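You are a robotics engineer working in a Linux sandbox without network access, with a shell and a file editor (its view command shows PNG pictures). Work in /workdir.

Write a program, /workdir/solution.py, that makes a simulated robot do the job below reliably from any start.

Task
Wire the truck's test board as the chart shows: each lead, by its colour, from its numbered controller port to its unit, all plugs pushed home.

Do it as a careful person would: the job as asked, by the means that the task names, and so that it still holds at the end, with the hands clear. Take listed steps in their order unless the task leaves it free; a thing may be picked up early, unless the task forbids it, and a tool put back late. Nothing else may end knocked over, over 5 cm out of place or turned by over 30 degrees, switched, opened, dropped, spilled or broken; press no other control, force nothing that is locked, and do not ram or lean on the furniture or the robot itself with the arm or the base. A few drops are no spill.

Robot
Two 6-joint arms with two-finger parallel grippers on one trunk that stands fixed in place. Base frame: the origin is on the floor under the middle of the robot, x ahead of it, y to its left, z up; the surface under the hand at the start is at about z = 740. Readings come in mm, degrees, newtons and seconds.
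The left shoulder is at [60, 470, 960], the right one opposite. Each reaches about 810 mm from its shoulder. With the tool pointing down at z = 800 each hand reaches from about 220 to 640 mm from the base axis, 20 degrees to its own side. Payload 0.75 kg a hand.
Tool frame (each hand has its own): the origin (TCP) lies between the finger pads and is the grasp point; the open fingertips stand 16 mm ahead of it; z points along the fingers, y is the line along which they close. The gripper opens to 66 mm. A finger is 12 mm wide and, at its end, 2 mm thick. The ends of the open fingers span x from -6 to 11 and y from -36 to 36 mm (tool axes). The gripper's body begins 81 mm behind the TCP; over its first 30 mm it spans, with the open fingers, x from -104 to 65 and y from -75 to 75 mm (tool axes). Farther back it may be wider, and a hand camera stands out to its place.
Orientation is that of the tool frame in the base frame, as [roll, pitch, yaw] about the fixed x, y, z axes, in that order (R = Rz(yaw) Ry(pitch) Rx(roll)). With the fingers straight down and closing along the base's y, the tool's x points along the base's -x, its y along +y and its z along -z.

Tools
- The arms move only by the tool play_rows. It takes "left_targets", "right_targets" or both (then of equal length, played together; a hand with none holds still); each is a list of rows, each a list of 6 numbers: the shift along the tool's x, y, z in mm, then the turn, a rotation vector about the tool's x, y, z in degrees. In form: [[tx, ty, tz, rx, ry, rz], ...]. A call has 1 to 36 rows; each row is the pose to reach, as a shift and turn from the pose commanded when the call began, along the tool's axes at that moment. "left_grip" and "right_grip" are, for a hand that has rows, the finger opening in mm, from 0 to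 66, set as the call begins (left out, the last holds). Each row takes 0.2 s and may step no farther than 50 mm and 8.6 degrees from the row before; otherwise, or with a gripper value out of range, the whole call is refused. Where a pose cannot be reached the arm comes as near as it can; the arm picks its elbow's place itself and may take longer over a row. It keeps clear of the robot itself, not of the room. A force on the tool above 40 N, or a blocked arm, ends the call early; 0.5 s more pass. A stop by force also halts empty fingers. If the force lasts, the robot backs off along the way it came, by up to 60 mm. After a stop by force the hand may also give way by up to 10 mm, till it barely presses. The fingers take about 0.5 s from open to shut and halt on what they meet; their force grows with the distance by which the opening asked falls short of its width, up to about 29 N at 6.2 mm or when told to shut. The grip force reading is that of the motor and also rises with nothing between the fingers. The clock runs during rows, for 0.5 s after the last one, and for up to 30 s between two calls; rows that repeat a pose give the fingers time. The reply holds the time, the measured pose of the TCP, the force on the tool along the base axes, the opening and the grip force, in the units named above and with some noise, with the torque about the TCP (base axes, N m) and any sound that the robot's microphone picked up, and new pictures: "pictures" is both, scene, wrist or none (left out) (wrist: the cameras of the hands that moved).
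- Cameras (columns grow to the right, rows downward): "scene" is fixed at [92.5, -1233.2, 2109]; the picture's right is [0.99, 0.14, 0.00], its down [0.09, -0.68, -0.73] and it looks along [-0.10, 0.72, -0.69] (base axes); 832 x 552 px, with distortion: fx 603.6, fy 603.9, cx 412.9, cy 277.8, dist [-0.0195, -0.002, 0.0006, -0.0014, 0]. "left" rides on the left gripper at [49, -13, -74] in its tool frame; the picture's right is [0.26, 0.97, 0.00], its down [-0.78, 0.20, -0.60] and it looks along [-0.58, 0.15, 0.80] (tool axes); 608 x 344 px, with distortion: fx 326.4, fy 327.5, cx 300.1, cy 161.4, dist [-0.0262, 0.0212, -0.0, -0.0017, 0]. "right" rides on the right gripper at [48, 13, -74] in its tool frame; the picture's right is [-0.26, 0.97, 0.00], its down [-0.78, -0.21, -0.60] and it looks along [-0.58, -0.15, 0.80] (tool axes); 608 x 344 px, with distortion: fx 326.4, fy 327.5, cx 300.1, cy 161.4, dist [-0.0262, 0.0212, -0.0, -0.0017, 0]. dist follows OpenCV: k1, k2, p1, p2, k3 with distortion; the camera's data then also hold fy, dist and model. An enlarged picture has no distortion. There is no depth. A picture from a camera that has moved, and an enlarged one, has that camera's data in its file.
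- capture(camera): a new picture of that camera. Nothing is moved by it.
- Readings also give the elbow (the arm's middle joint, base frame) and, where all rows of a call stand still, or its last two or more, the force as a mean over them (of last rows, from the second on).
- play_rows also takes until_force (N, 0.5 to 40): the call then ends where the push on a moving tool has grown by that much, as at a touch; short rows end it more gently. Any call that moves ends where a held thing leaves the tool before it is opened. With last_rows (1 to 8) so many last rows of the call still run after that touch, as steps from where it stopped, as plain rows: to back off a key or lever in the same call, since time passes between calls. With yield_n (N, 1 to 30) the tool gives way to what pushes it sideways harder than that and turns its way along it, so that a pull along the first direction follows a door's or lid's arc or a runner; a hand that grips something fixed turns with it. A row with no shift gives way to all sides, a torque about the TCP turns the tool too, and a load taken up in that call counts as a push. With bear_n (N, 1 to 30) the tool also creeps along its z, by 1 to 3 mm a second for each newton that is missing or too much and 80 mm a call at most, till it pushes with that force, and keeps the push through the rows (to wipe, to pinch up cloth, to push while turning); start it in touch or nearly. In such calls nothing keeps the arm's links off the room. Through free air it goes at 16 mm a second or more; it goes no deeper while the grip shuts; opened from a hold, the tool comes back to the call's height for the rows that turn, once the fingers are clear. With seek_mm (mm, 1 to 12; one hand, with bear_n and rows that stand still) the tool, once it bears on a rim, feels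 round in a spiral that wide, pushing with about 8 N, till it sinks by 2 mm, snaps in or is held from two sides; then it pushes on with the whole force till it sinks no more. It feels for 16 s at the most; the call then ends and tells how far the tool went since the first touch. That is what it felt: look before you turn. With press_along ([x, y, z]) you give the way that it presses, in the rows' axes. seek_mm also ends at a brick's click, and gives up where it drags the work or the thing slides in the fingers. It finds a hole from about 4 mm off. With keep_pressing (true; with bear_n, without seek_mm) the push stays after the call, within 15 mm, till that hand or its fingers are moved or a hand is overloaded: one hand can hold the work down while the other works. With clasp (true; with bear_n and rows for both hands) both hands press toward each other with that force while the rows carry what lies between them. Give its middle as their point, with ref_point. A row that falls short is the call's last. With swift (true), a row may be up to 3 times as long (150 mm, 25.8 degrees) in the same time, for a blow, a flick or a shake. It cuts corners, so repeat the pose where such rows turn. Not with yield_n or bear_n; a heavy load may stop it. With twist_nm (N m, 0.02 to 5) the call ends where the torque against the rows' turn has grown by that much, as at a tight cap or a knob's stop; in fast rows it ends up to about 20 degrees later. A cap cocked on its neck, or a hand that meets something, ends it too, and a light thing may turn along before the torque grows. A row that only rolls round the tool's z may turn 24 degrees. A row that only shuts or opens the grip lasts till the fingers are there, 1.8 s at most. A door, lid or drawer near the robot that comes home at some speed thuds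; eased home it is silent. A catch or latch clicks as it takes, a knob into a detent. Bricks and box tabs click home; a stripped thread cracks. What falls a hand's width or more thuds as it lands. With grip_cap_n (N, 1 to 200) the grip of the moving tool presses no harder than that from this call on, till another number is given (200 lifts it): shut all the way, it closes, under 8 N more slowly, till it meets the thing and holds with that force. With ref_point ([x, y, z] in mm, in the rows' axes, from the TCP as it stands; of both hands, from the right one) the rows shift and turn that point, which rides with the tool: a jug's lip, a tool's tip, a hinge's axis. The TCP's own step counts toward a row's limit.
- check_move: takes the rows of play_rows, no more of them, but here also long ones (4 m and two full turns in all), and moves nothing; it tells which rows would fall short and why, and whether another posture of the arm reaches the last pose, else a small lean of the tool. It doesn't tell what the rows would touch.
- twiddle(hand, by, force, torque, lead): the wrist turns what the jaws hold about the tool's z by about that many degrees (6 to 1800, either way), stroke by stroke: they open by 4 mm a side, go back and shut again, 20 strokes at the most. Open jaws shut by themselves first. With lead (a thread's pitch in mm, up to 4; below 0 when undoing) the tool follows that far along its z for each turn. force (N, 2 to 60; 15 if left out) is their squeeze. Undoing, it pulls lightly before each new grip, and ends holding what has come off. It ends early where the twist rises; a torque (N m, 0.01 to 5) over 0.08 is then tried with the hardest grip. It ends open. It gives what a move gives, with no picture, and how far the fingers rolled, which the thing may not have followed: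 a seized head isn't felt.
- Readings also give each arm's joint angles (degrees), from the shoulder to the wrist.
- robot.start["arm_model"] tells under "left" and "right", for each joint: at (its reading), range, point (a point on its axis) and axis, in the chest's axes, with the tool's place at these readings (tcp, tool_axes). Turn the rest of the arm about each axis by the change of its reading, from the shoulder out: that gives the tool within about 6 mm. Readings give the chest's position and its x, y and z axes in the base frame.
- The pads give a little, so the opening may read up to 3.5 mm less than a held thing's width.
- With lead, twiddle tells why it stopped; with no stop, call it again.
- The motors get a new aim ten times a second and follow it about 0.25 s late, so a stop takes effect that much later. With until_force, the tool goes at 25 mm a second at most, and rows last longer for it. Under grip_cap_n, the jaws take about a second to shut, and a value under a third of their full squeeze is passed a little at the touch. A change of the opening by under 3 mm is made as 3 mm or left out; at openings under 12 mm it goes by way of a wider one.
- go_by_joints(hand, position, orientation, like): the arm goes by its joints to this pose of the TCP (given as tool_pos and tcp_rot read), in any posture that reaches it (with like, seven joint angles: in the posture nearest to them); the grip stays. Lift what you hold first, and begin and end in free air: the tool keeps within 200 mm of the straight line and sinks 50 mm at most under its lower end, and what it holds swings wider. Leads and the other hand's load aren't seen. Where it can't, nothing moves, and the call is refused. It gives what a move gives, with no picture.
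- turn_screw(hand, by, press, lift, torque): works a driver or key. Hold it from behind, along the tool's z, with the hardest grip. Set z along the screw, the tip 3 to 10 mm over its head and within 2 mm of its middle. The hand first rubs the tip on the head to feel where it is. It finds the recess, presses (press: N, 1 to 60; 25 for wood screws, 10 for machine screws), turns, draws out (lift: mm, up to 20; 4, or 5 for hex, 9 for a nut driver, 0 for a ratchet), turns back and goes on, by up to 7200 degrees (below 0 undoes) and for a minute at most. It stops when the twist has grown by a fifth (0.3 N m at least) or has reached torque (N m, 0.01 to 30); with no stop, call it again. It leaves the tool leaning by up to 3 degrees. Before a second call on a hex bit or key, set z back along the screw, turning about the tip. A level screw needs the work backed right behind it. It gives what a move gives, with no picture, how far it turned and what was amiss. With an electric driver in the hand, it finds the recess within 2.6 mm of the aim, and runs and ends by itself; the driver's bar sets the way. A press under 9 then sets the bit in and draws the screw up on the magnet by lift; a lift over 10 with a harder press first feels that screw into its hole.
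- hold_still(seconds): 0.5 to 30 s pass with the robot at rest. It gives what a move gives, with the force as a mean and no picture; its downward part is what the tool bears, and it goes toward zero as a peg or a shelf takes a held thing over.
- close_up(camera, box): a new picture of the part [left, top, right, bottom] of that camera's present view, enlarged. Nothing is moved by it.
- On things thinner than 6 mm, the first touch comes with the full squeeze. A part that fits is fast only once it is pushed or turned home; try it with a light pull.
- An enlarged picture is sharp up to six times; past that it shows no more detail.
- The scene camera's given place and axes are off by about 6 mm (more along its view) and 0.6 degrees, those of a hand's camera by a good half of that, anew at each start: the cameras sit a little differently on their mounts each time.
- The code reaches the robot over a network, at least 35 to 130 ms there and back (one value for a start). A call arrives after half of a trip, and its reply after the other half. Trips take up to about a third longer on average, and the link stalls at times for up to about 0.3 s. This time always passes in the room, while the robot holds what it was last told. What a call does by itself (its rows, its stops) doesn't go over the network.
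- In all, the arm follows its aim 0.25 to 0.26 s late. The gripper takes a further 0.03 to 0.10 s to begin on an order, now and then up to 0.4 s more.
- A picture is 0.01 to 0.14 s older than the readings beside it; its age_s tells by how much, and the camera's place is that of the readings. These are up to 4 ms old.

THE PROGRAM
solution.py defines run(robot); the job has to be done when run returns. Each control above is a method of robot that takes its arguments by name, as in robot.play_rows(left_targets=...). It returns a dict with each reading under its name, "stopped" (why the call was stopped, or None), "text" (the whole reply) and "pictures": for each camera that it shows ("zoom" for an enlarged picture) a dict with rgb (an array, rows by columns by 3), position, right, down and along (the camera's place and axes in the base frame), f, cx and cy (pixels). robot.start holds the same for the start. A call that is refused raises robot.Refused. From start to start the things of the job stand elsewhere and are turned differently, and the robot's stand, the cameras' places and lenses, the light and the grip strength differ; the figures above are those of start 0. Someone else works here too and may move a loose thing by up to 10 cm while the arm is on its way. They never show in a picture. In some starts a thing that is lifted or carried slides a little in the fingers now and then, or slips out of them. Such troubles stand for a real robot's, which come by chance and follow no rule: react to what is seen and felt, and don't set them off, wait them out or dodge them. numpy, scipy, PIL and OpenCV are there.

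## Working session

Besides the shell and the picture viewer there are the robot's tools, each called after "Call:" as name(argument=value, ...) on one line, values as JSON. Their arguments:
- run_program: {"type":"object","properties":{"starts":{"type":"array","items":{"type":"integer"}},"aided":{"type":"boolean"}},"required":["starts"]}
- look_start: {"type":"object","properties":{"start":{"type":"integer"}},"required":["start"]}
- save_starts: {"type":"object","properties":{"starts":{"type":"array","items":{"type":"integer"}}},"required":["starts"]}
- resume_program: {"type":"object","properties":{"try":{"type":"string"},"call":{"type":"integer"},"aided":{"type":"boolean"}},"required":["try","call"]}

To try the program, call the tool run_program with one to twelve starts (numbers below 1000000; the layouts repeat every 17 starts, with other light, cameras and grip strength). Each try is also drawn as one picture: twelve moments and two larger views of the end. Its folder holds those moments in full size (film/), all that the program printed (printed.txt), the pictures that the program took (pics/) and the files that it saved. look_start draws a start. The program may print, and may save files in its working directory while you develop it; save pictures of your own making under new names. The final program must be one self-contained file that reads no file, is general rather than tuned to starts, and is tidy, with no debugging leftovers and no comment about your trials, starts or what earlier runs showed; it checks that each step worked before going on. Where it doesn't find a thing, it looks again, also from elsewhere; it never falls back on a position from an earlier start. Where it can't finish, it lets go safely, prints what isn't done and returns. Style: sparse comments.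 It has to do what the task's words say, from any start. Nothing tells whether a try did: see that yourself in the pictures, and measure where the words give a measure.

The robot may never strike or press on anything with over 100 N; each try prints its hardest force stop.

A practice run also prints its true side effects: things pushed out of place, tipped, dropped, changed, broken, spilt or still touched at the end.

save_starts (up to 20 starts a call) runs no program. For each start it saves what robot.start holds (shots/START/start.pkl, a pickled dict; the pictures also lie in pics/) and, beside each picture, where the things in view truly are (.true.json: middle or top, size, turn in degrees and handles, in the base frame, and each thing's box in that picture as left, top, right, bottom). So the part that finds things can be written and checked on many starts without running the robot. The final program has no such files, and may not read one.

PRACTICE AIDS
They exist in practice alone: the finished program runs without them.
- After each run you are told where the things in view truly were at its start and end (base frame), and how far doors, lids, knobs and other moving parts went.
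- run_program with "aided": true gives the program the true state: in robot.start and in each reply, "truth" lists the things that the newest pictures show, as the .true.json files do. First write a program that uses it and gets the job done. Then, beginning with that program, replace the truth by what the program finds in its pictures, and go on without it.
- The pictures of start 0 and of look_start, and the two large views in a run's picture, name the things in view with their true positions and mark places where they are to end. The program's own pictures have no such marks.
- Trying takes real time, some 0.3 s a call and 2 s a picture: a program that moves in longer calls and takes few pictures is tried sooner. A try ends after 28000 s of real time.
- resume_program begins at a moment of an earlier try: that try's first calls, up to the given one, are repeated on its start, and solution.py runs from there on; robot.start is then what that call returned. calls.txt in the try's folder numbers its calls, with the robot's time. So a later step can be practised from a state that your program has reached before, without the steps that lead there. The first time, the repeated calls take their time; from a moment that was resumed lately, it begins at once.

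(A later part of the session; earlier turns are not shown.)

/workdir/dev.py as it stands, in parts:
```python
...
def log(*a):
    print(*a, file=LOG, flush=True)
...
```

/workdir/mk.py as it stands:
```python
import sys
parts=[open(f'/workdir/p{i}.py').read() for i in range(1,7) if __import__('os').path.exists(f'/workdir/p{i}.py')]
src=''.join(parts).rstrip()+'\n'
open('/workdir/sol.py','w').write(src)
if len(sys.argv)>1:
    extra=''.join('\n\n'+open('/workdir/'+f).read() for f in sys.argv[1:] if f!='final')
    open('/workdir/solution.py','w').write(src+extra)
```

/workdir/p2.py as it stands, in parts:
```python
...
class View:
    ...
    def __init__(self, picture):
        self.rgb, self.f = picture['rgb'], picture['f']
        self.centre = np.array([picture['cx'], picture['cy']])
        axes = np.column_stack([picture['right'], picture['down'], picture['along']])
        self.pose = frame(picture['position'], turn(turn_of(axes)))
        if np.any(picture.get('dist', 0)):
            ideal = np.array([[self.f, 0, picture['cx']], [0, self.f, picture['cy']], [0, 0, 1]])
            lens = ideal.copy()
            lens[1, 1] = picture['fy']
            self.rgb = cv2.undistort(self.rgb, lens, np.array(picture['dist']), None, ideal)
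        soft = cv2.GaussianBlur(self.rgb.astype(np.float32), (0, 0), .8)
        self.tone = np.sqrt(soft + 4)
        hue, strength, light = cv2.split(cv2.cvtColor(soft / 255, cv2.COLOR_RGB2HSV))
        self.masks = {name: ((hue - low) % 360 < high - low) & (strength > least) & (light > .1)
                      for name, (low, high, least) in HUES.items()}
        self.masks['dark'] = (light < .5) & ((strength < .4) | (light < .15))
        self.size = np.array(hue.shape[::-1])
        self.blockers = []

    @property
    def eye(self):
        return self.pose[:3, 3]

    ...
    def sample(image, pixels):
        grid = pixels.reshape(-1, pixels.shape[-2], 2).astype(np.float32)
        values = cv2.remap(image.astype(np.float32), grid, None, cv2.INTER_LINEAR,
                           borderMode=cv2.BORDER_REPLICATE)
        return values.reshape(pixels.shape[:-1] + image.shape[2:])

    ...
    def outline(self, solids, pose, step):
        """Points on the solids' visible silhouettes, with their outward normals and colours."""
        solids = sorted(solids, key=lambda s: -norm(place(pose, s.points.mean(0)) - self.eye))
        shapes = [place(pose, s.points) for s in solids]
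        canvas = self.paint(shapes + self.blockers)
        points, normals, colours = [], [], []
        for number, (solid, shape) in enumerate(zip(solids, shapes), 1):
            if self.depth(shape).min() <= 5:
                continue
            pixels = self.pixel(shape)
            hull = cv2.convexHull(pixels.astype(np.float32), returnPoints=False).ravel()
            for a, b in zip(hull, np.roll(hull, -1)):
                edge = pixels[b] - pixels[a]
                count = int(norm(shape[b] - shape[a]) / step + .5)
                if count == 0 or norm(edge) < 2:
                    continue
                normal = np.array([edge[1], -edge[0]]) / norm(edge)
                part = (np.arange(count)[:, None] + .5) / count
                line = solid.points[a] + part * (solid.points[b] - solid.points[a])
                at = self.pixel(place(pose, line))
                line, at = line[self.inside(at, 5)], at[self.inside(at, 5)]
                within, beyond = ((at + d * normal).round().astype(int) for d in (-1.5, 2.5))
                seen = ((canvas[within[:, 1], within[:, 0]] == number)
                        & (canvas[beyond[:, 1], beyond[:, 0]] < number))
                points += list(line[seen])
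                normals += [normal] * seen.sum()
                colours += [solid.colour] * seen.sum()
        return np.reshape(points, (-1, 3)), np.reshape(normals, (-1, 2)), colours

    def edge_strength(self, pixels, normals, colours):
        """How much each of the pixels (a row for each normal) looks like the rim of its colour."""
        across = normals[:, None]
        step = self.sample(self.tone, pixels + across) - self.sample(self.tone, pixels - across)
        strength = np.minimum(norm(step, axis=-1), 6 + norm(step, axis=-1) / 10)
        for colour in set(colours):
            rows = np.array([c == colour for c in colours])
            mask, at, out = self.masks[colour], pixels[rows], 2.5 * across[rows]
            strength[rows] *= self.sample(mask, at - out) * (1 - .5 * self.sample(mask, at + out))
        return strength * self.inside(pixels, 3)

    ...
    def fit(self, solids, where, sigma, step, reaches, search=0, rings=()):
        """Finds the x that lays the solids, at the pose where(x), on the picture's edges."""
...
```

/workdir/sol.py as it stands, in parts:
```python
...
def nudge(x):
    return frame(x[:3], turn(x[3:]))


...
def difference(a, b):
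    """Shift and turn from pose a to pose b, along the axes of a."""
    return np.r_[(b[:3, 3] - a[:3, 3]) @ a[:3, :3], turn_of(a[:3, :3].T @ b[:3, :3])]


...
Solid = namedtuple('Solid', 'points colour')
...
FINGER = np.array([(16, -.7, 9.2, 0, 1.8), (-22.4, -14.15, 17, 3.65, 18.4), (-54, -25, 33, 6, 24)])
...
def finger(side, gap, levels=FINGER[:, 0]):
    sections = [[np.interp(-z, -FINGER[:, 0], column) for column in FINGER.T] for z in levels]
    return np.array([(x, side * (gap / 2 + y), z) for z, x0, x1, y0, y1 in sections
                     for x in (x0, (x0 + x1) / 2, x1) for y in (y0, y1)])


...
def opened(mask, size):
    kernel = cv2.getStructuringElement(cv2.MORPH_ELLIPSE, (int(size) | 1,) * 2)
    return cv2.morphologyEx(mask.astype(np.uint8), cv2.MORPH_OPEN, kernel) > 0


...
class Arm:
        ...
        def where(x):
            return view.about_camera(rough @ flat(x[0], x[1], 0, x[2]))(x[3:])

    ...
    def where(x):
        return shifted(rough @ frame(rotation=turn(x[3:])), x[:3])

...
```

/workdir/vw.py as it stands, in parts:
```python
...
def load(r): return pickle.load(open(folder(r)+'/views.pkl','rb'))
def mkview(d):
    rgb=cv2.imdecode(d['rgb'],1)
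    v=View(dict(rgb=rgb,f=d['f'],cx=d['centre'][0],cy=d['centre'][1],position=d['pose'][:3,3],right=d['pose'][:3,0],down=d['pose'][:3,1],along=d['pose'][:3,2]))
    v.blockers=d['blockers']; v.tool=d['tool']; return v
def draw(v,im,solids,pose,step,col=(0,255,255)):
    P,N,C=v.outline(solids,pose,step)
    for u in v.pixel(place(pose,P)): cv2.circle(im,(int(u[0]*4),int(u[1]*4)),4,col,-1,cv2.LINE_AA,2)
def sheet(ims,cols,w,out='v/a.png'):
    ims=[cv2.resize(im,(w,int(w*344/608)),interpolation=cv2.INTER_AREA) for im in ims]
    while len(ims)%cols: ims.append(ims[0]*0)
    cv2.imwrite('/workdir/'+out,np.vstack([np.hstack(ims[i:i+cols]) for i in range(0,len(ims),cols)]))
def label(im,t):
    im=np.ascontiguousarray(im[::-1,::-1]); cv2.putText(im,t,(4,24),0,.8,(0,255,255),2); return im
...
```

Call:
run_program(starts=[29,34,37,22], aided=false)

```text
start 29: the program ran to its end; ended at 108 s after 76 calls; force stops 0; side effects: none; picture: runs/028_start29/film.png
truly, at the start (base frame, mm): orange lead middle [360.0, 3.0, 743.0]; orange plug middle [378.0, 174.0, 746.0], turned -87.0 degrees; orange plug middle [341.0, -169.0, 746.0], turned -115.0 degrees; yellow lead middle [286.0, -25.0, 743.0]; yellow plug middle [292.0, 147.0, 746.0], turned -82.0 degrees; yellow plug middle [278.0, -198.0, 746.0], turned -112.0 degrees; red lead middle [430.0, 128.0, 744.0]; red plug middle [406.0, 299.0, 746.0], turned -35.0 degrees; red plug middle [442.0, -43.0, 746.0], turned -78.0 degrees; blue lead middle [431.0, -16.0, 743.0]; blue plug middle [444.0, 156.0, 746.0], turned 32.0 degrees; blue plug middle [428.0, -188.0, 746.0], turned -120.0 degrees; printed battery cover middle [430.0, 360.0, 749.0], turned -85.0 degrees; test board middle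 [561.0, -10.0, 768.0], turned -89.0 degrees; spares box right front ear middle [375.0, 437.0, 741.0], turned to -0.0 degrees (shut 90.0, open 0.0); spares box right side middle [464.0, 437.0, 741.0], turned to -0.0 degrees (shut 90.0, open 0.0)
truly, at the end (base frame, mm): orange lead middle [360.0, 3.0, 743.0]; orange plug middle [378.0, 174.0, 746.0], turned -87.0 degrees; orange plug middle [341.0, -169.0, 746.0], turned -115.0 degrees; yellow lead middle [286.0, -25.0, 743.0]; yellow plug middle [292.0, 147.0, 746.0], turned -82.0 degrees; yellow plug middle [278.0, -198.0, 746.0], turned -112.0 degrees; red lead middle [430.0, 128.0, 744.0]; red plug middle [406.0, 299.0, 746.0], turned -35.0 degrees; red plug middle [442.0, -43.0, 746.0], turned -78.0 degrees; blue lead middle [431.0, -16.0, 743.0]; blue plug middle [444.0, 156.0, 746.0], turned 32.0 degrees; blue plug middle [428.0, -188.0, 746.0], turned -120.0 degrees; test board middle [561.0, -10.0, 768.0], turned -89.0 degrees; spares box right front ear middle [375.0, 437.0, 741.0], turned to -0.0 degrees (shut 90.0, open 0.0); spares box inner wall middle [316.0, 550.0, 741.0], turned to -0.0 degrees (shut 90.0, open 0.0); spares box front wall middle [375.0, 550.0, 741.0], turned to -0.0 degrees (shut 90.0, open 0.0)
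truly, parts that move: spares box right front ear turns from 90 (shut) to 0 (open) degrees: -0 at the start, -0 to -0 on the way, -0 at the end; spares box right side turns from 90 (shut) to 0 (open) degrees: -0 at the start, -0 to -0 on the way, -0 at the end; spares box right back ear turns from 90 (shut) to 0 (open) degrees: 0 at the start, 0 to 0 on the way, 0 at the end; spares box front wall turns from 90 (shut) to 0 (open) degrees: -0 at the start, -0 to -0 on the way, -0 at the end; spares box inner wall turns from 90 (shut) to 0 (open) degrees: -0 at the start, -0 to -0 on the way, -0 at the end
True
0 seated 82s cpu 11s

start 34: the program ran to its end; ended at 104 s after 76 calls; force stops 0; side effects: none; picture: runs/028_start34/film.png
truly, at the start (base frame, mm): orange lead middle [363.0, 22.0, 743.0]; orange plug middle [376.0, 194.0, 746.0], turned -84.0 degrees; orange plug middle [351.0, -150.0, 746.0], turned -107.0 degrees; yellow lead middle [277.0, 9.0, 743.0]; yellow plug middle [273.0, 182.0, 746.0], turned -79.0 degrees; yellow plug middle [279.0, -163.0, 746.0], turned -108.0 degrees; red lead middle [428.0, 51.0, 743.0]; red plug middle [444.0, 224.0, 746.0], turned -70.0 degrees; red plug middle [411.0, -120.0, 746.0], turned -125.0 degrees; blue lead middle [378.0, -67.0, 743.0]; blue plug middle [408.0, 103.0, 746.0], turned -67.0 degrees; blue plug middle [338.0, -234.0, 746.0], turned -127.0 degrees; printed battery cover middle [430.0, 360.0, 749.0], turned -85.0 degrees; test board middle [572.0, -1.0, 768.0], turned -95.0 degrees; spares box right front ear middle [375.0, 437.0, 741.0], turned to -0.0 degrees (shut 90.0, open 0.0); spares box right side middle [464.0, 437.0, 741.0], turned to -0.0 degrees (shut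 90.0, open 0.0)
truly, at the end (base frame, mm): orange lead middle [363.0, 22.0, 743.0]; orange plug middle [376.0, 194.0, 746.0], turned -84.0 degrees; orange plug middle [351.0, -150.0, 746.0], turned -107.0 degrees; yellow lead middle [277.0, 9.0, 743.0]; yellow plug middle [273.0, 182.0, 746.0], turned -79.0 degrees; yellow plug middle [279.0, -163.0, 746.0], turned -108.0 degrees; red lead middle [428.0, 51.0, 743.0]; red plug middle [444.0, 224.0, 746.0], turned -70.0 degrees; red plug middle [411.0, -120.0, 746.0], turned -125.0 degrees; blue lead middle [378.0, -67.0, 743.0]; blue plug middle [408.0, 103.0, 746.0], turned -67.0 degrees; blue plug middle [338.0, -234.0, 746.0], turned -127.0 degrees; test board middle [572.0, -1.0, 768.0], turned -95.0 degrees; spares box right front ear middle [375.0, 437.0, 741.0], turned to -0.0 degrees (shut 90.0, open 0.0); spares box inner wall middle [316.0, 550.0, 741.0], turned to -0.0 degrees (shut 90.0, open 0.0); spares box wall top middle [345.0, 550.0, 741.0], turned to -0.0 degrees (shut 90.0, open 0.0)
truly, parts that move: spares box right front ear turns from 90 (shut) to 0 (open) degrees: -0 at the start, -0 to -0 on the way, -0 at the end; spares box right side turns from 90 (shut) to 0 (open) degrees: -0 at the start, -0 to -0 on the way, -0 at the end; spares box right back ear turns from 90 (shut) to 0 (open) degrees: 0 at the start, 0 to 0 on the way, 0 at the end; spares box inner wall turns from 90 (shut) to 0 (open) degrees: -0 at the start, -0 to -0 on the way, -0 at the end; spares box wall top turns from 90 (shut) to 0 (open) degrees: -0 at the start, -0 to -0 on the way, -0 at the end; spares box front wall turns from 90 (shut) to 0 (open) degrees: -0 at the start, -0 to -0 on the way, -0 at the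 end
True
0 seated 80s cpu 11s

start 37: the program ran to its end; ended at 101 s after 76 calls; force stops 0; side effects: none; picture: runs/028_start37/film.png
truly, at the start (base frame, mm): orange lead middle [343.0, 144.0, 743.0]; orange plug middle [333.0, 316.0, 746.0], turned -77.0 degrees; orange plug middle [352.0, -29.0, 746.0], turned -106.0 degrees; yellow lead middle [325.0, -37.0, 743.0]; yellow plug middle [299.0, 134.0, 746.0], turned -72.0 degrees; yellow plug middle [349.0, -208.0, 746.0], turned -101.0 degrees; red lead middle [408.0, 74.0, 743.0]; red plug middle [371.0, 241.0, 746.0], turned -38.0 degrees; red plug middle [450.0, -93.0, 746.0], turned -80.0 degrees; blue lead middle [419.0, -77.0, 743.0]; blue plug middle [452.0, 92.0, 746.0], turned -83.0 degrees; blue plug middle [384.0, -246.0, 746.0], turned -111.0 degrees; test board middle [555.0, 52.0, 768.0], turned -89.0 degrees; printed battery cover middle [430.0, 360.0, 749.0], turned -85.0 degrees
truly, at the end (base frame, mm): orange lead middle [343.0, 144.0, 743.0]; orange plug middle [333.0, 316.0, 746.0], turned -77.0 degrees; orange plug middle [352.0, -29.0, 746.0], turned -106.0 degrees; yellow lead middle [325.0, -37.0, 743.0]; yellow plug middle [299.0, 134.0, 746.0], turned -72.0 degrees; yellow plug middle [349.0, -208.0, 746.0], turned -101.0 degrees; red lead middle [408.0, 74.0, 743.0]; red plug middle [371.0, 241.0, 746.0], turned -38.0 degrees; red plug middle [450.0, -93.0, 746.0], turned -80.0 degrees; blue lead middle [419.0, -77.0, 743.0]; blue plug middle [452.0, 92.0, 746.0], turned -83.0 degrees; blue plug middle [384.0, -246.0, 746.0], turned -111.0 degrees; test board middle [555.0, 52.0, 768.0], turned -89.0 degrees; wiring chart middle [776.0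, -65.0, 873.0], turned -86.0 degrees; spares box right front ear middle [375.0, 437.0, 741.0], turned to -0.0 degrees (shut 90.0, open 0.0); spares box inner wall middle [316.0, 550.0, 741.0], turned to -0.0 degrees (shut 90.0, open 0.0)
truly, parts that move: spares box right front ear turns from 90 (shut) to 0 (open) degrees: -0 at the start, -0 to -0 on the way, -0 at the end; spares box right side turns from 90 (shut) to 0 (open) degrees: -0 at the start, -0 to -0 on the way, -0 at the end; spares box right lid wing turns from 90 (shut) to 0 (open) degrees: 0 at the start, 0 to 0 on the way, 0 at the end; spares box right back ear turns from 90 (shut) to 0 (open) degrees: 0 at the start, 0 to 0 on the way, 0 at the end; spares box inner wall turns from 90 (shut) to 0 (open) degrees: -0 at the start, -0 to -0 on the way, -0 at the end; spares box left front ear turns from 90 (shut) to 0 (open) degrees: -0 at the start, -0 to -0 on the way, -0 at the end; spares box wall top turns from 90 (shut) to 0 (open) degrees: -0 at the start, -0 to -0 on the way, -0 at the end; spares box front wall turns from 90 (shut) to 0 (open) degrees: -0 at the start, -0 to -0 on the way, -0 at the end
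True
0 seated 80s cpu 12s

start 22: the program ran to its end; ended at 100 s after 76 calls; force stops 0; side effects: none; picture: runs/028_start22/film.png
truly, at the start (base frame, mm): orange lead middle [325.0, 30.0, 743.0]; orange plug middle [336.0, 203.0, 746.0], turned -80.0 degrees; orange plug middle [311.0, -142.0, 746.0], turned -95.0 degrees; yellow lead middle [314.0, -46.0, 743.0]; yellow plug middle [311.0, 127.0, 746.0], turned -73.0 degrees; yellow plug middle [314.0, -218.0, 746.0], turned -103.0 degrees; red lead middle [397.0, 10.0, 743.0]; red plug middle [383.0, 182.0, 746.0], turned -61.0 degrees; red plug middle [409.0, -162.0, 746.0], turned -114.0 degrees; blue lead middle [387.0, -119.0, 743.0]; blue plug middle [366.0, 52.0, 746.0], turned -63.0 degrees; blue plug middle [407.0, -291.0, 746.0], turned -101.0 degrees; printed battery cover middle [430.0, 310.0, 749.0], turned -85.0 degrees; test board middle [558.0, -62.0, 768.0], turned -92.0 degrees; spares box right front ear middle [375.0, 387.0, 741.0], turned to -0.0 degrees (shut 90.0, open 0.0); spares box right side middle [464.0, 387.0, 741.0], turned to -0.0 degrees (shut 90.0, open 0.0)
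truly, at the end (base frame, mm): orange lead middle [325.0, 30.0, 743.0]; orange plug middle [336.0, 203.0, 746.0], turned -80.0 degrees; orange plug middle [311.0, -142.0, 746.0], turned -95.0 degrees; yellow lead middle [314.0, -46.0, 743.0]; yellow plug middle [311.0, 127.0, 746.0], turned -73.0 degrees; yellow plug middle [314.0, -218.0, 746.0], turned -103.0 degrees; red lead middle [397.0, 10.0, 743.0]; red plug middle [409.0, -162.0, 746.0], turned -114.0 degrees; blue lead middle [387.0, -119.0, 743.0]; blue plug middle [366.0, 52.0, 746.0], turned -63.0 degrees; blue plug middle [407.0, -291.0, 746.0], turned -101.0 degrees; test board middle [558.0, -62.0, 768.0], turned -92.0 degrees; spares box inner wall middle [316.0, 500.0, 741.0], turned to -0.0 degrees (shut 90.0, open 0.0); spares box wall top middle [345.0, 500.0, 741.0], turned to -0.0 degrees (shut 90.0, open 0.0); spares box front wall middle [375.0, 500.0, 741.0], turned to -0.0 degrees (shut 90.0, open 0.0); spares box right front ear middle [375.0, 387.0, 741.0], turned to -0.0 degrees (shut 90.0, open 0.0)
truly, parts that move: spares box right front ear turns from 90 (shut) to 0 (open) degrees: -0 at the start, -0 to -0 on the way, -0 at the end; spares box right side turns from 90 (shut) to 0 (open) degrees: -0 at the start, -0 to -0 on the way, -0 at the end; spares box right back ear turns from 90 (shut) to 0 (open) degrees: 0 at the start, 0 to 0 on the way, 0 at the end; spares box front wall turns from 90 (shut) to 0 (open) degrees: -0 at the start, -0 to -0 on the way, -0 at the end; spares box inner wall turns from 90 (shut) to 0 (open) degrees: -0 at the start, -0 to -0 on the way, -0 at the end; spares box wall top turns from 90 (shut) to 0 (open) degrees: -0 at the start, -0 to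 -0 on the way, -0 at the end
True
0 seated 77s cpu 12s
```

```bash
cd /workdir && cat > t.py <<'EOF'
from vw import *
ims=[]
for run,arm in (('028_start29','right'),('028_start29','left'),('028_start34','left')):
    V=[d for d in load(run) if d['arm']==arm]
    vs=[mkview(d) for d in V]
    print([d['gap'] for d in V])
    for k in (1,2):
        D=np.array([norm(vs[i].tone-vs[i+k].tone,axis=2) for i in range(0,len(vs),3)])
        m=np.minimum(D,4).mean(0)
        ims.append(label(cv2.cvtColor((m*60).clip(0,255).astype(np.uint8),cv2.COLOR_GRAY2BGR),f'{run[-2:]} {arm} {k}'))
    ims.append(label(vs[5].rgb[...,::-1].copy(),''))
sheet(ims,3,500)
EOF
python t.py
```

```text
[66.0, 34.1, 0.0, 66.0, 33.8, 0.0, 66.0, 33.8, 0.0, 66.0, 33.8, 0.0, 65.7, 33.5, 0.0, 66.0, 34.1, 0.0]
[66.0, 34.1, 0.0, 66.0, 34.1, 0.0, 66.0, 34.1, 0.0, 66.0, 34.1, 0.0, 66.0, 33.8, 0.0, 66.0, 34.1, 0.0]
[66.0, 34.1, 0.0, 66.0, 34.1, 0.0, 65.7, 33.8, 0.0, 65.7, 33.8, 0.0, 65.7, 33.8, 0.0, 65.4, 33.5, 0.0]
```

View /workdir/v/a.png

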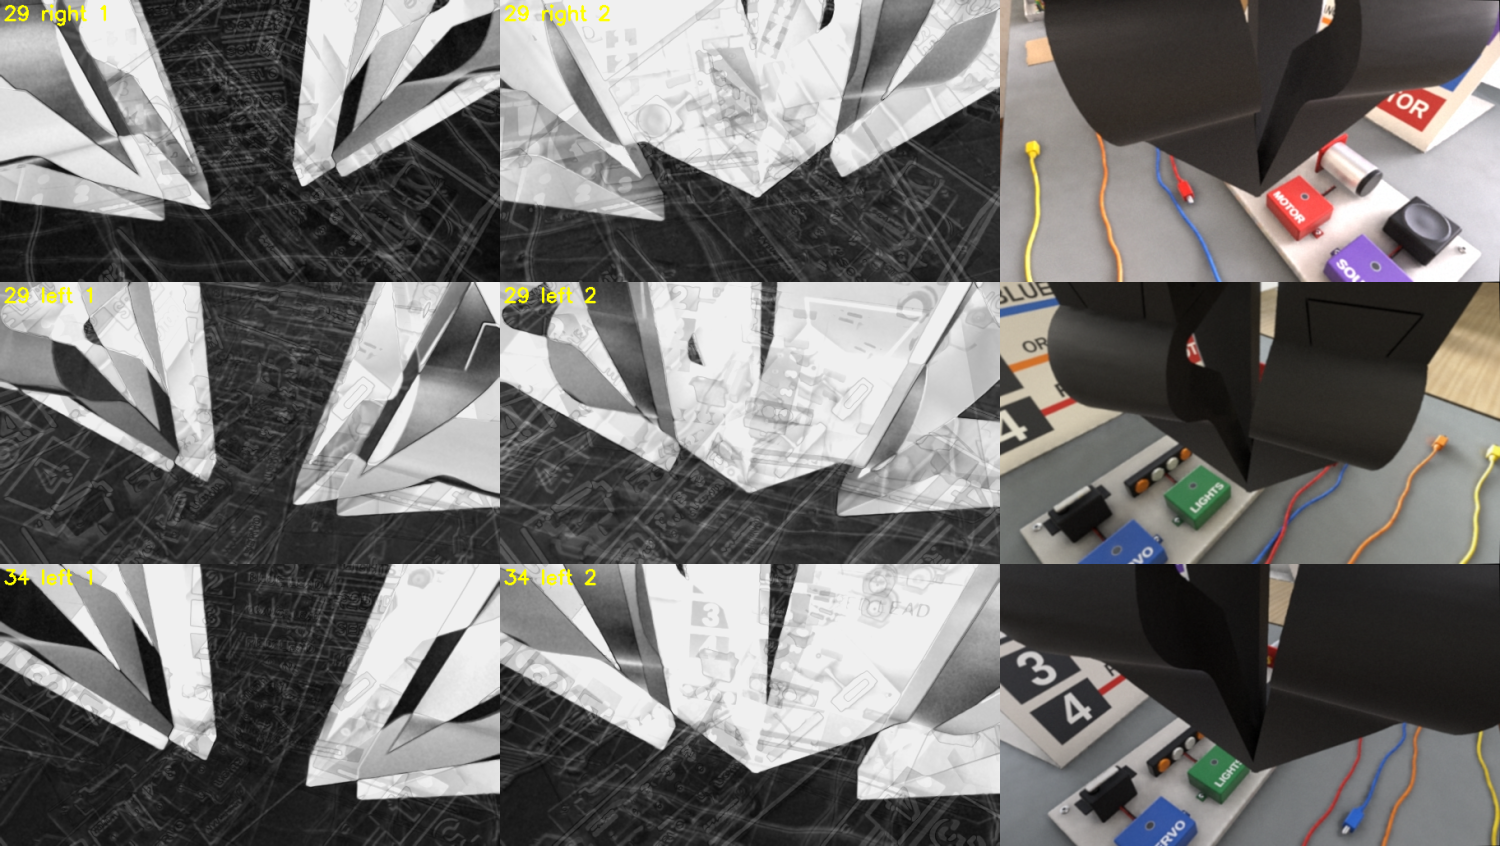

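```bash
cd /workdir && python - <<'EOF'
def sub(fn, a, b):
    s=open(fn).read(); assert s.count(a)==1,(fn,a,s.count(a)); open(fn,'w').write(s.replace(a,b))
sub('p2.py', """        self.blockers = []

""", """        self.blockers, self.silhouette = [], False

""")
sub('p2.py', """(canvas[beyond[:, 1], beyond[:, 0]] < number))""", """(canvas[beyond[:, 1], beyond[:, 0]] < (1 if self.silhouette else number)))""")
EOF
python mk.py
cat > t.py <<'EOF'
from vw import *
import copy
def fit_moved(pairs, gaps, given):
    view=copy.copy(pairs[0][0])
    view.tone=np.mean([np.minimum(norm(a.tone-b.tone,axis=2,keepdims=True),CAP) for a,b in pairs],0)
    view.masks={'moved':view.tone[...,0]>(np.percentile(view.tone,30)+CAP*.7)/2}
    view.blockers,view.silhouette,view.pose=[],True,np.eye(4)
    tips=[Solid(finger(side,gap,FINGER[:2,0]),'moved') for side in (1,-1) for gap in gaps]
    fits=[view.fit(tips,lambda x: inv(given@nudge(x+(0,0,z,0,0,0))),(3,3,6,.4,.4,.4),1.5,(12,7,4,3),search=24) for z in (-7,0,7)]
    return view,tips,fits
class L: readings=None
ims=[]
CAP=4
for run in ('028_start29','028_start34','028_start37','028_start22'):
  for arm,side in (('left',1),('right',-1)):
    V=[d for d in load(run) if d['arm']==arm]
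    vs=[mkview(d) for d in V]
    given=V[0]['mount']
    pairs=[(vs[i],vs[i+1]) for i in range(0,len(vs),3)]
    gaps=[np.mean([d['gap'] for d in V[k::3]]) for k in (0,1)]
    print(run,arm,'old',difference(given,V[-1]['mount']))
    for sel in (pairs,pairs[:3],pairs[3:]):
        view,tips,fits=fit_moved(sel,gaps,given)
        xs=[difference(given,inv(f.pose)) for f in fits]
        best=int(np.argmax([f.count for f in fits]))
        print('    ',xs[best],round(fits[best].support,2),[f.count for f in fits],np.ptp(xs,axis=0)[:3])
        if sel is pairs:
            im=cv2.cvtColor((view.tone[...,0]*45).clip(0,255).astype(np.uint8),cv2.COLOR_GRAY2BGR)
            draw(view,im,tips,fits[best].pose,1.5,(0,0,255)); ims.append(label(im,run[-2:]+arm))
sheet(ims[:4],2,700)
EOF
python t.py
```

```text
028_start29 left old [ 1.15  3.38 -6.58 -0.12  0.01 -0.49]
     [ 0.89  3.68 -8.05 -0.27  0.14 -0.5 ] 0.66 [162, 159, 161] [0.05 0.03 0.04]
     [ 2.48  1.34 -0.2  -0.36 -0.15 -0.  ] 0.56 [131, 137, 134] [1.95 2.13 7.61]
     [ 1.03  3.51 -8.02 -0.37  0.07 -0.49] 0.66 [162, 159, 161] [0.04 0.1  0.31]
028_start29 right old [-4.01 -5.61  8.2  -0.28  0.68 -0.94]
     [-0.33 -3.16 -0.47 -0.12 -0.14 -0.05] 0.66 [161, 162, 163] [0.05 0.09 0.21]
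     [-0.08 -3.25 -0.28 -0.17 -0.29 -0.07] 0.63 [155, 156, 156] [0.1  0.07 0.22]
     [-0.51 -3.07 -0.65 -0.06 -0.05 -0.05] 0.63 [156, 153, 156] [0.05 0.02 0.13]
028_start34 left old [ 3.16 -0.48  7.83 -0.09 -0.11 -0.23]
     [ 3.13  0.13  6.85 -0.01  0.01 -0.11] 0.7 [155, 156, 156] [0.13 0.16 0.28]
     [ 2.94 -0.01  7.15 -0.06  0.13 -0.04] 0.7 [96, 154, 155] [1.29 2.89 9.04]
     [ 2.99  0.23  6.81  0.08  0.1  -0.12] 0.7 [152, 153, 154] [0.02 0.1  0.21]
028_start34 right old [ 3.99 -1.93  0.27  0.24  0.36  0.14]
     [ 4.17 -1.47 -0.86  0.22  0.23  0.11] 0.66 [160, 163, 163] [0.06 0.05 0.13]
     [ 4.09 -1.53 -0.59  0.23  0.25  0.11] 0.63 [156, 153, 155] [0.05 0.09 0.2 ]
     [ 4.14 -1.4  -1.11  0.22  0.26  0.09] 0.66 [162, 164, 161] [0.03 0.13 0.3 ]
028_start37 left old [ 4.34 -0.25 -3.72  0.12 -0.13 -0.14]
     [ 4.15 -0.14 -4.11  0.05 -0.01 -0.09] 0.64 [155, 154, 156] [0.01 0.04 0.13]
     [ 6.02 -2.6   4.41 -0.1  -0.59  0.43] 0.61 [132, 120, 138] [1.75 2.33 7.9 ]
     [ 4.15 -0.22 -4.39 -0.03 -0.01 -0.09] 0.65 [158, 161, 159] [0.02 0.02 0.04]
028_start37 right old [-0.64 -4.53  3.64  0.    0.24  0.22]
     [ 0.16 -4.09  3.05  0.17 -0.28  0.11] 0.66 [161, 162, 161] [0.02 0.02 0.06]
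     [ 0.01 -4.07  3.01  0.16 -0.21  0.1 ] 0.62 [151, 152, 152] [0.01 0.01 0.01]
     [ 0.16 -4.11  3.4   0.23 -0.26  0.14] 0.65 [161, 159, 160] [0.04 0.02 0.11]
028_start22 left old [ 0.5   0.   10.09 -0.28 -0.11 -0.07]
     [ 0.12  0.49  9.78 -0.06  0.13  0.  ] 0.7 [77, 155, 154] [ 1.54  5.83 30.23]
     [ 0.16  0.32 10.05 -0.14  0.14  0.04] 0.65 [82, 146, 145] [ 0.85  0.85 16.74]
     [-0.12  0.65  9.62  0.05  0.27  0.01] 0.67 [74, 148, 147] [ 1.43  0.03 14.38]
028_start22 right old [-4.39  0.5   4.63  0.08  0.2   0.14]
     [-4.02  0.54  4.41 -0.01 -0.08  0.07] 0.66 [152, 152, 153] [0.09 0.08 0.26]
     [-3.81  0.52  4.34 -0.09 -0.25 -0.03] 0.56 [113, 129, 129] [0.31 1.95 5.09]
     [-4.13  0.7   4.32  0.11  0.01  0.08] 0.68 [155, 155, 156] [0.12 0.07 0.21]
```

View /workdir/v/a.png

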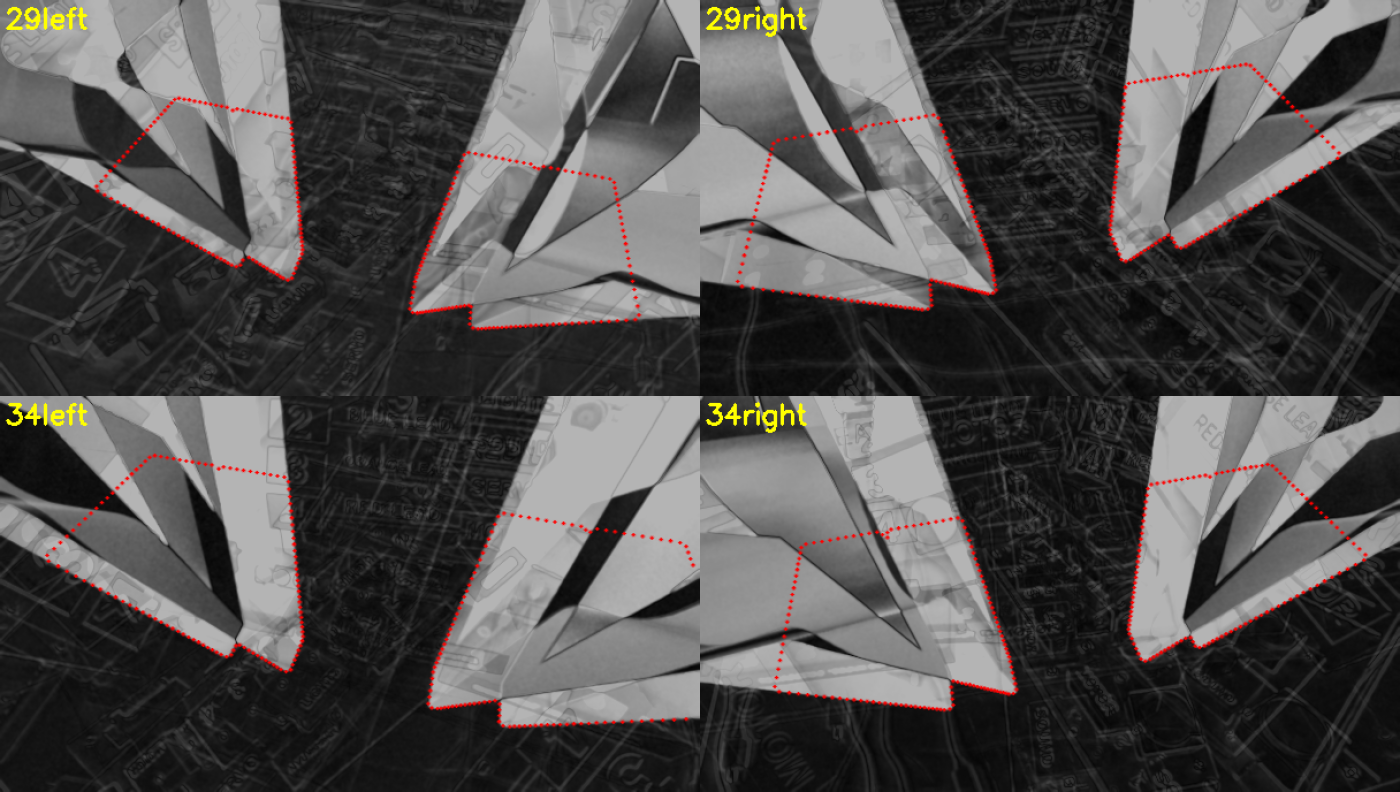

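```bash
cd /workdir && cat > t.py <<'EOF'
from vw import *
import copy
def fit_moved(pairs, gaps, given, mode):
    view=copy.copy(pairs[0][0])
    D=np.array([norm(a.tone-b.tone,axis=2) for a,b in pairs])
    if mode==0:
        tone=np.minimum(D,4).mean(0); mask=tone>(np.percentile(tone,30)+2.8)/2
    elif mode==1:
        tone=np.minimum(D,4).mean(0); mask=opened(tone>np.percentile(tone,20)*1.5+.4,5)
    elif mode==2:
        tone=np.sqrt(D.mean(0))*2; mask=opened(D.max(0)>np.percentile(D.max(0),20)*1.5+.8,7)
    elif mode==3:
        tone=np.log(D.mean(0)+1)*3; mask=opened(D.mean(0)>np.percentile(D.mean(0),20)*1.5+.4,5)
    view.tone=tone[...,None]
    view.masks={'moved':mask}
    view.blockers,view.silhouette,view.pose=[],True,np.eye(4)
    tips=[Solid(finger(side,gap,FINGER[:2,0]),'moved') for side in (1,-1) for gap in gaps]
    fits=[view.fit(tips,lambda x: inv(given@nudge(x+(0,0,z,0,0,0))),(3,3,6,.4,.4,.4),1.5,(12,7,4,3),search=24) for z in (-7,0,7)]
    return max(fits,key=lambda f:f.count)
for run in ('028_start29','028_start34','028_start37','028_start22'):
  for arm,side in (('left',1),('right',-1)):
    V=[d for d in load(run) if d['arm']==arm]
    vs=[mkview(d) for d in V]
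    given=V[0]['mount']
    pairs=[(vs[i],vs[i+1]) for i in range(0,len(vs),3)]
    gaps=[np.mean([d['gap'] for d in V[k::3]]) for k in (0,1)]
    print(run,arm,'old',difference(given,V[-1]['mount'])[:3])
    for mode in (1,2,3):
        f=fit_moved(pairs,gaps,given,mode); ref=difference(given,inv(f.pose))
        out=[]
        for sel in ((0,),(3,),(5,),(0,1),(0,1,2),(1,2,3),(3,4,5),(0,2,4)):
            g=fit_moved([pairs[i] for i in sel],gaps,given,mode)
            out.append(f'{norm((difference(given,inv(g.pose))-ref)[:3]):.1f}/{g.count}')
        print('   ',mode,ref[:3],f.count,*out)
EOF
time python t.py
```

```text
028_start29 left old [ 1.15  3.38 -6.58]
    1 [ 0.86  3.65 -8.  ] 162 0.6/154 0.8/153 2.7/108 0.5/145 1.1/137 0.8/142 0.3/162 0.7/161
    2 [ 0.76  3.32 -6.99] 162 0.8/149 0.5/150 1.9/91 8.5/139 9.5/138 0.4/147 0.8/161 0.6/161
    3 [ 0.7   3.32 -7.2 ] 161 1.2/160 0.6/157 2.0/105 0.1/150 0.7/144 0.5/152 1.0/160 1.3/164
028_start29 right old [-4.01 -5.61  8.2 ]
    1 [-0.21 -3.21 -0.39] 163 0.3/146 2.5/142 0.5/126 0.3/158 0.2/158 0.2/153 0.5/150 0.3/161
    2 [-0.21 -3.45 -0.05] 164 0.3/142 0.3/153 0.6/122 0.2/152 0.1/147 0.4/155 0.2/159 0.4/161
    3 [-0.22 -3.33 -0.27] 165 2.0/150 2.4/154 0.5/135 0.2/158 0.3/159 0.2/160 0.3/160 0.4/161
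028_start34 left old [ 3.16 -0.48  7.83]
    1 [ 2.95 -0.01  7.11] 157 1.0/149 1.0/154 1.8/128 0.5/149 0.1/155 0.1/156 0.5/156 0.3/156
    2 [3.07 0.05 6.95] 159 0.7/140 0.5/144 0.8/124 0.9/151 0.4/156 0.2/157 0.1/158 0.4/159
    3 [3.16 0.14 6.74] 159 1.4/153 0.7/155 1.7/138 0.7/153 0.4/159 0.1/158 0.2/157 0.5/159
028_start34 right old [ 3.99 -1.93  0.27]
    1 [ 4.15 -1.46 -0.86] 162 0.3/154 0.2/151 0.4/166 0.4/151 0.1/150 0.1/158 0.2/164 0.3/158
    2 [ 4.23 -1.67 -0.46] 162 0.6/156 0.4/148 0.4/161 0.2/153 0.1/154 0.3/154 0.1/165 0.2/161
    3 [ 4.2  -1.6  -0.64] 162 0.4/160 0.7/157 0.2/165 0.7/151 0.1/160 0.1/159 0.1/165 0.2/158
028_start37 left old [ 4.34 -0.25 -3.72]
    1 [ 4.17 -0.13 -4.12] 155 0.6/128 0.5/152 0.4/128 0.4/133 9.1/138 0.2/149 0.4/158 0.1/156
    2 [ 4.1  -0.38 -3.68] 160 9.3/135 0.5/145 0.3/119 9.4/135 10.0/133 0.1/145 0.2/160 0.0/153
    3 [ 4.23 -0.36 -3.79] 161 10.7/135 0.2/153 0.4/135 9.4/138 8.4/143 0.2/151 0.4/161 0.1/158
028_start37 right old [-0.64 -4.53  3.64]
    1 [ 0.15 -4.09  3.05] 162 0.2/154 0.4/154 1.0/153 0.2/152 0.1/157 0.2/157 0.4/162 0.3/161
    2 [ 0.13 -4.24  3.54] 161 1.1/152 0.3/154 0.9/143 0.7/159 0.6/157 0.6/157 0.1/161 0.1/161
    3 [ 0.21 -4.24  3.43] 162 0.4/161 0.4/160 0.4/151 0.3/158 0.5/161 0.6/161 0.1/163 0.2/163
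028_start22 left old [ 0.5   0.   10.09]
    1 [0.12 0.5  9.75] 153 0.2/138 0.2/150 0.8/140 0.4/135 0.3/150 0.2/149 0.3/149 0.1/154
    2 [ 0.09  0.3  10.07] 153 0.8/120 0.5/151 0.9/123 0.3/134 0.2/151 0.1/150 0.3/153 0.0/155
    3 [-0.01  0.38  9.92] 156 0.1/134 0.8/157 0.9/142 0.2/138 0.2/153 0.2/153 0.4/154 0.2/154
028_start22 right old [-4.39  0.5   4.63]
    1 [-4.    0.55  4.42] 154 0.4/125 0.3/139 1.4/140 0.6/118 0.3/130 0.2/139 0.3/156 0.6/151
    2 [-3.98  0.4   4.68] 161 1.1/119 0.2/131 1.5/143 0.2/125 0.3/126 0.3/132 0.1/157 0.6/151
    3 [-3.96  0.41  4.62] 158 0.3/138 0.1/145 2.4/145 0.5/124 0.2/134 0.1/145 0.2/161 0.4/157
real	0m34.392s
user	0m35.488s
sys	0m1.147s
```

```bash
cd /workdir && cat > t1.py <<'EOF'
from vw import *
import copy
ims=[]
for run,arm,sel in (('028_start37','left',(0,1,2)),('028_start37','left',range(6))):
    V=[d for d in load(run) if d['arm']==arm]
    vs=[mkview(d) for d in V]
    given=V[0]['mount']
    pairs=[(vs[3*i],vs[3*i+1]) for i in sel]
    gaps=[np.mean([d['gap'] for d in V[k::3]]) for k in (0,1)]
    view=copy.copy(pairs[0][0])
    D=np.array([norm(a.tone-b.tone,axis=2) for a,b in pairs])
    tone=np.log(D.mean(0)+1)*3; mask=opened(D.mean(0)>np.percentile(D.mean(0),20)*1.5+.4,5)
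    view.tone=tone[...,None]; view.masks={'moved':mask}
    view.blockers,view.silhouette,view.pose=[],True,np.eye(4)
    tips=[Solid(finger(side,gap,FINGER[:2,0]),'moved') for side in (1,-1) for gap in gaps]
    fits=[view.fit(tips,lambda x: inv(given@nudge(x+(0,0,z,0,0,0))),(3,3,6,.4,.4,.4),1.5,(12,7,4,3),search=24) for z in (-7,0,7)]
    print([(f.count,difference(given,inv(f.pose))[:3]) for f in fits])
    f=max(fits,key=lambda f:f.count)
    im=cv2.cvtColor((tone*35).clip(0,255).astype(np.uint8),cv2.COLOR_GRAY2BGR); im[...,1]=np.where(mask,im[...,1],im[...,1]//2)
    draw(view,im,tips,f.pose,1.5,(0,0,255)); ims.append(label(im,''))
ims+= [label(vs[3].rgb[...,::-1].copy(),''),label(vs[4].rgb[...,::-1].copy(),'')]
sheet(ims,2,608)
EOF
python t1.py
```

```text
[(136, array([ 4.11, -0.45, -3.4 ])), (128, array([ 4.48, -1.27, -0.85])), (143, array([ 5.62, -2.7 ,  4.12]))]
[(161, array([ 4.23, -0.36, -3.79])), (160, array([ 4.23, -0.35, -3.78])), (161, array([ 4.24, -0.4 , -3.69]))]
```

View /workdir/v/a.png

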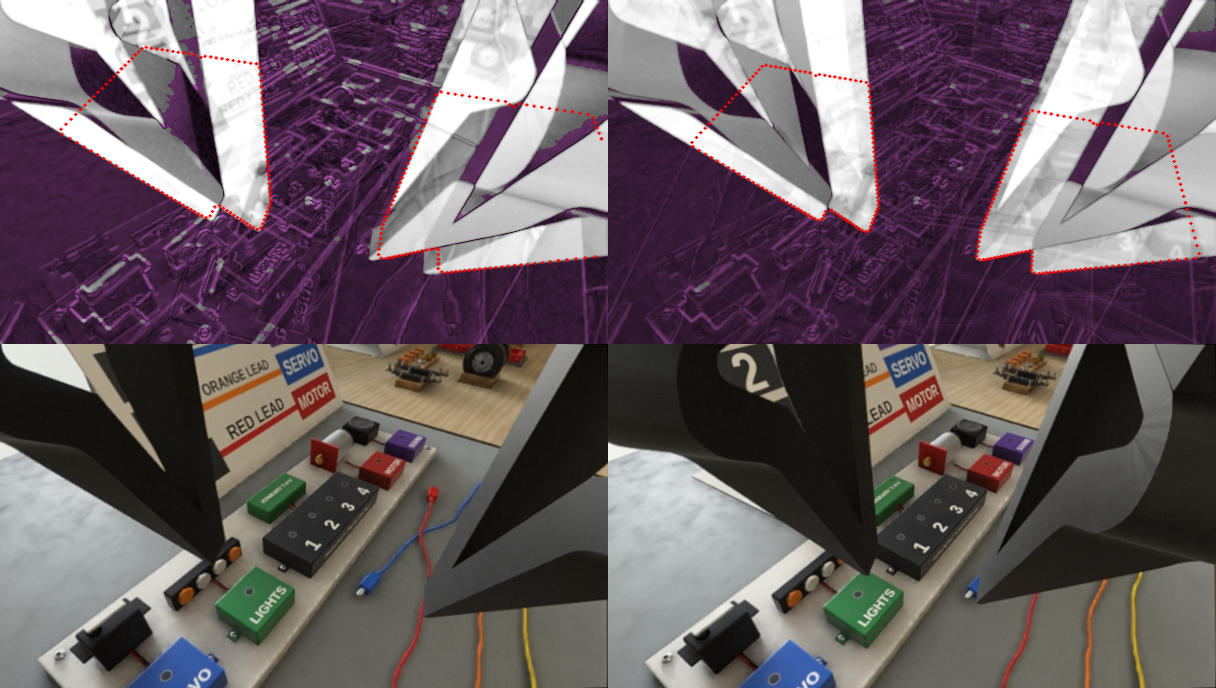

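```bash
cd /workdir && python - <<'EOF'
def sub(fn, a, b):
    s=open(fn).read(); assert s.count(a)==1,(fn,a,s.count(a)); open(fn,'w').write(s.replace(a,b))
sub('p2.py', """            strength[rows] *= self.sample(mask, at - out) * (1 - .5 * self.sample(mask, at + out))
""", """            spill = self.sample(mask, at + out) * (1 if self.silhouette else .5)
            strength[rows] *= self.sample(mask, at - out) * (1 - spill)
""")
s=open('t.py').read().replace("for mode in (1,2,3):","for mode in (3,):")
open('t.py','w').write(s)
EOF
python mk.py; python t.py
```

```text
028_start29 left old [ 1.15  3.38 -6.58]
    3 [ 0.78  3.4  -7.36] 160 1.0/154 0.3/156 2.0/105 0.7/146 1.1/140 0.6/143 0.9/161 0.8/157
028_start29 right old [-4.01 -5.61  8.2 ]
    3 [-0.11 -3.32 -0.33] 157 0.2/149 0.9/122 0.4/122 0.4/153 0.2/156 0.2/145 0.6/140 0.5/158
028_start34 left old [ 3.16 -0.48  7.83]
    3 [3.18 0.07 6.94] 157 1.0/149 0.2/145 1.2/136 0.7/148 0.2/153 0.3/151 0.3/151 0.3/156
028_start34 right old [ 3.99 -1.93  0.27]
    3 [ 4.21 -1.54 -0.76] 160 0.1/142 0.4/153 0.3/162 0.3/141 0.1/147 0.3/155 0.3/162 0.1/146
028_start37 left old [ 4.34 -0.25 -3.72]
    3 [ 4.2  -0.37 -3.8 ] 163 0.2/128 0.5/152 0.5/132 0.3/132 0.3/135 0.4/149 0.5/161 0.2/157
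028_start37 right old [-0.64 -4.53  3.64]
    3 [ 0.23 -4.25  3.43] 162 0.3/151 0.5/157 0.2/146 0.4/149 0.5/154 0.5/160 0.2/162 0.2/162
028_start22 left old [ 0.5   0.   10.09]
    3 [0.05 0.42 9.88] 153 0.3/132 0.4/147 0.2/137 0.2/137 0.3/147 0.2/148 0.3/153 0.1/154
028_start22 right old [-4.39  0.5   4.63]
    3 [-3.95  0.4   4.61] 156 0.3/126 0.5/137 1.2/132 0.3/113 0.3/128 0.4/144 0.1/159 0.4/156
```

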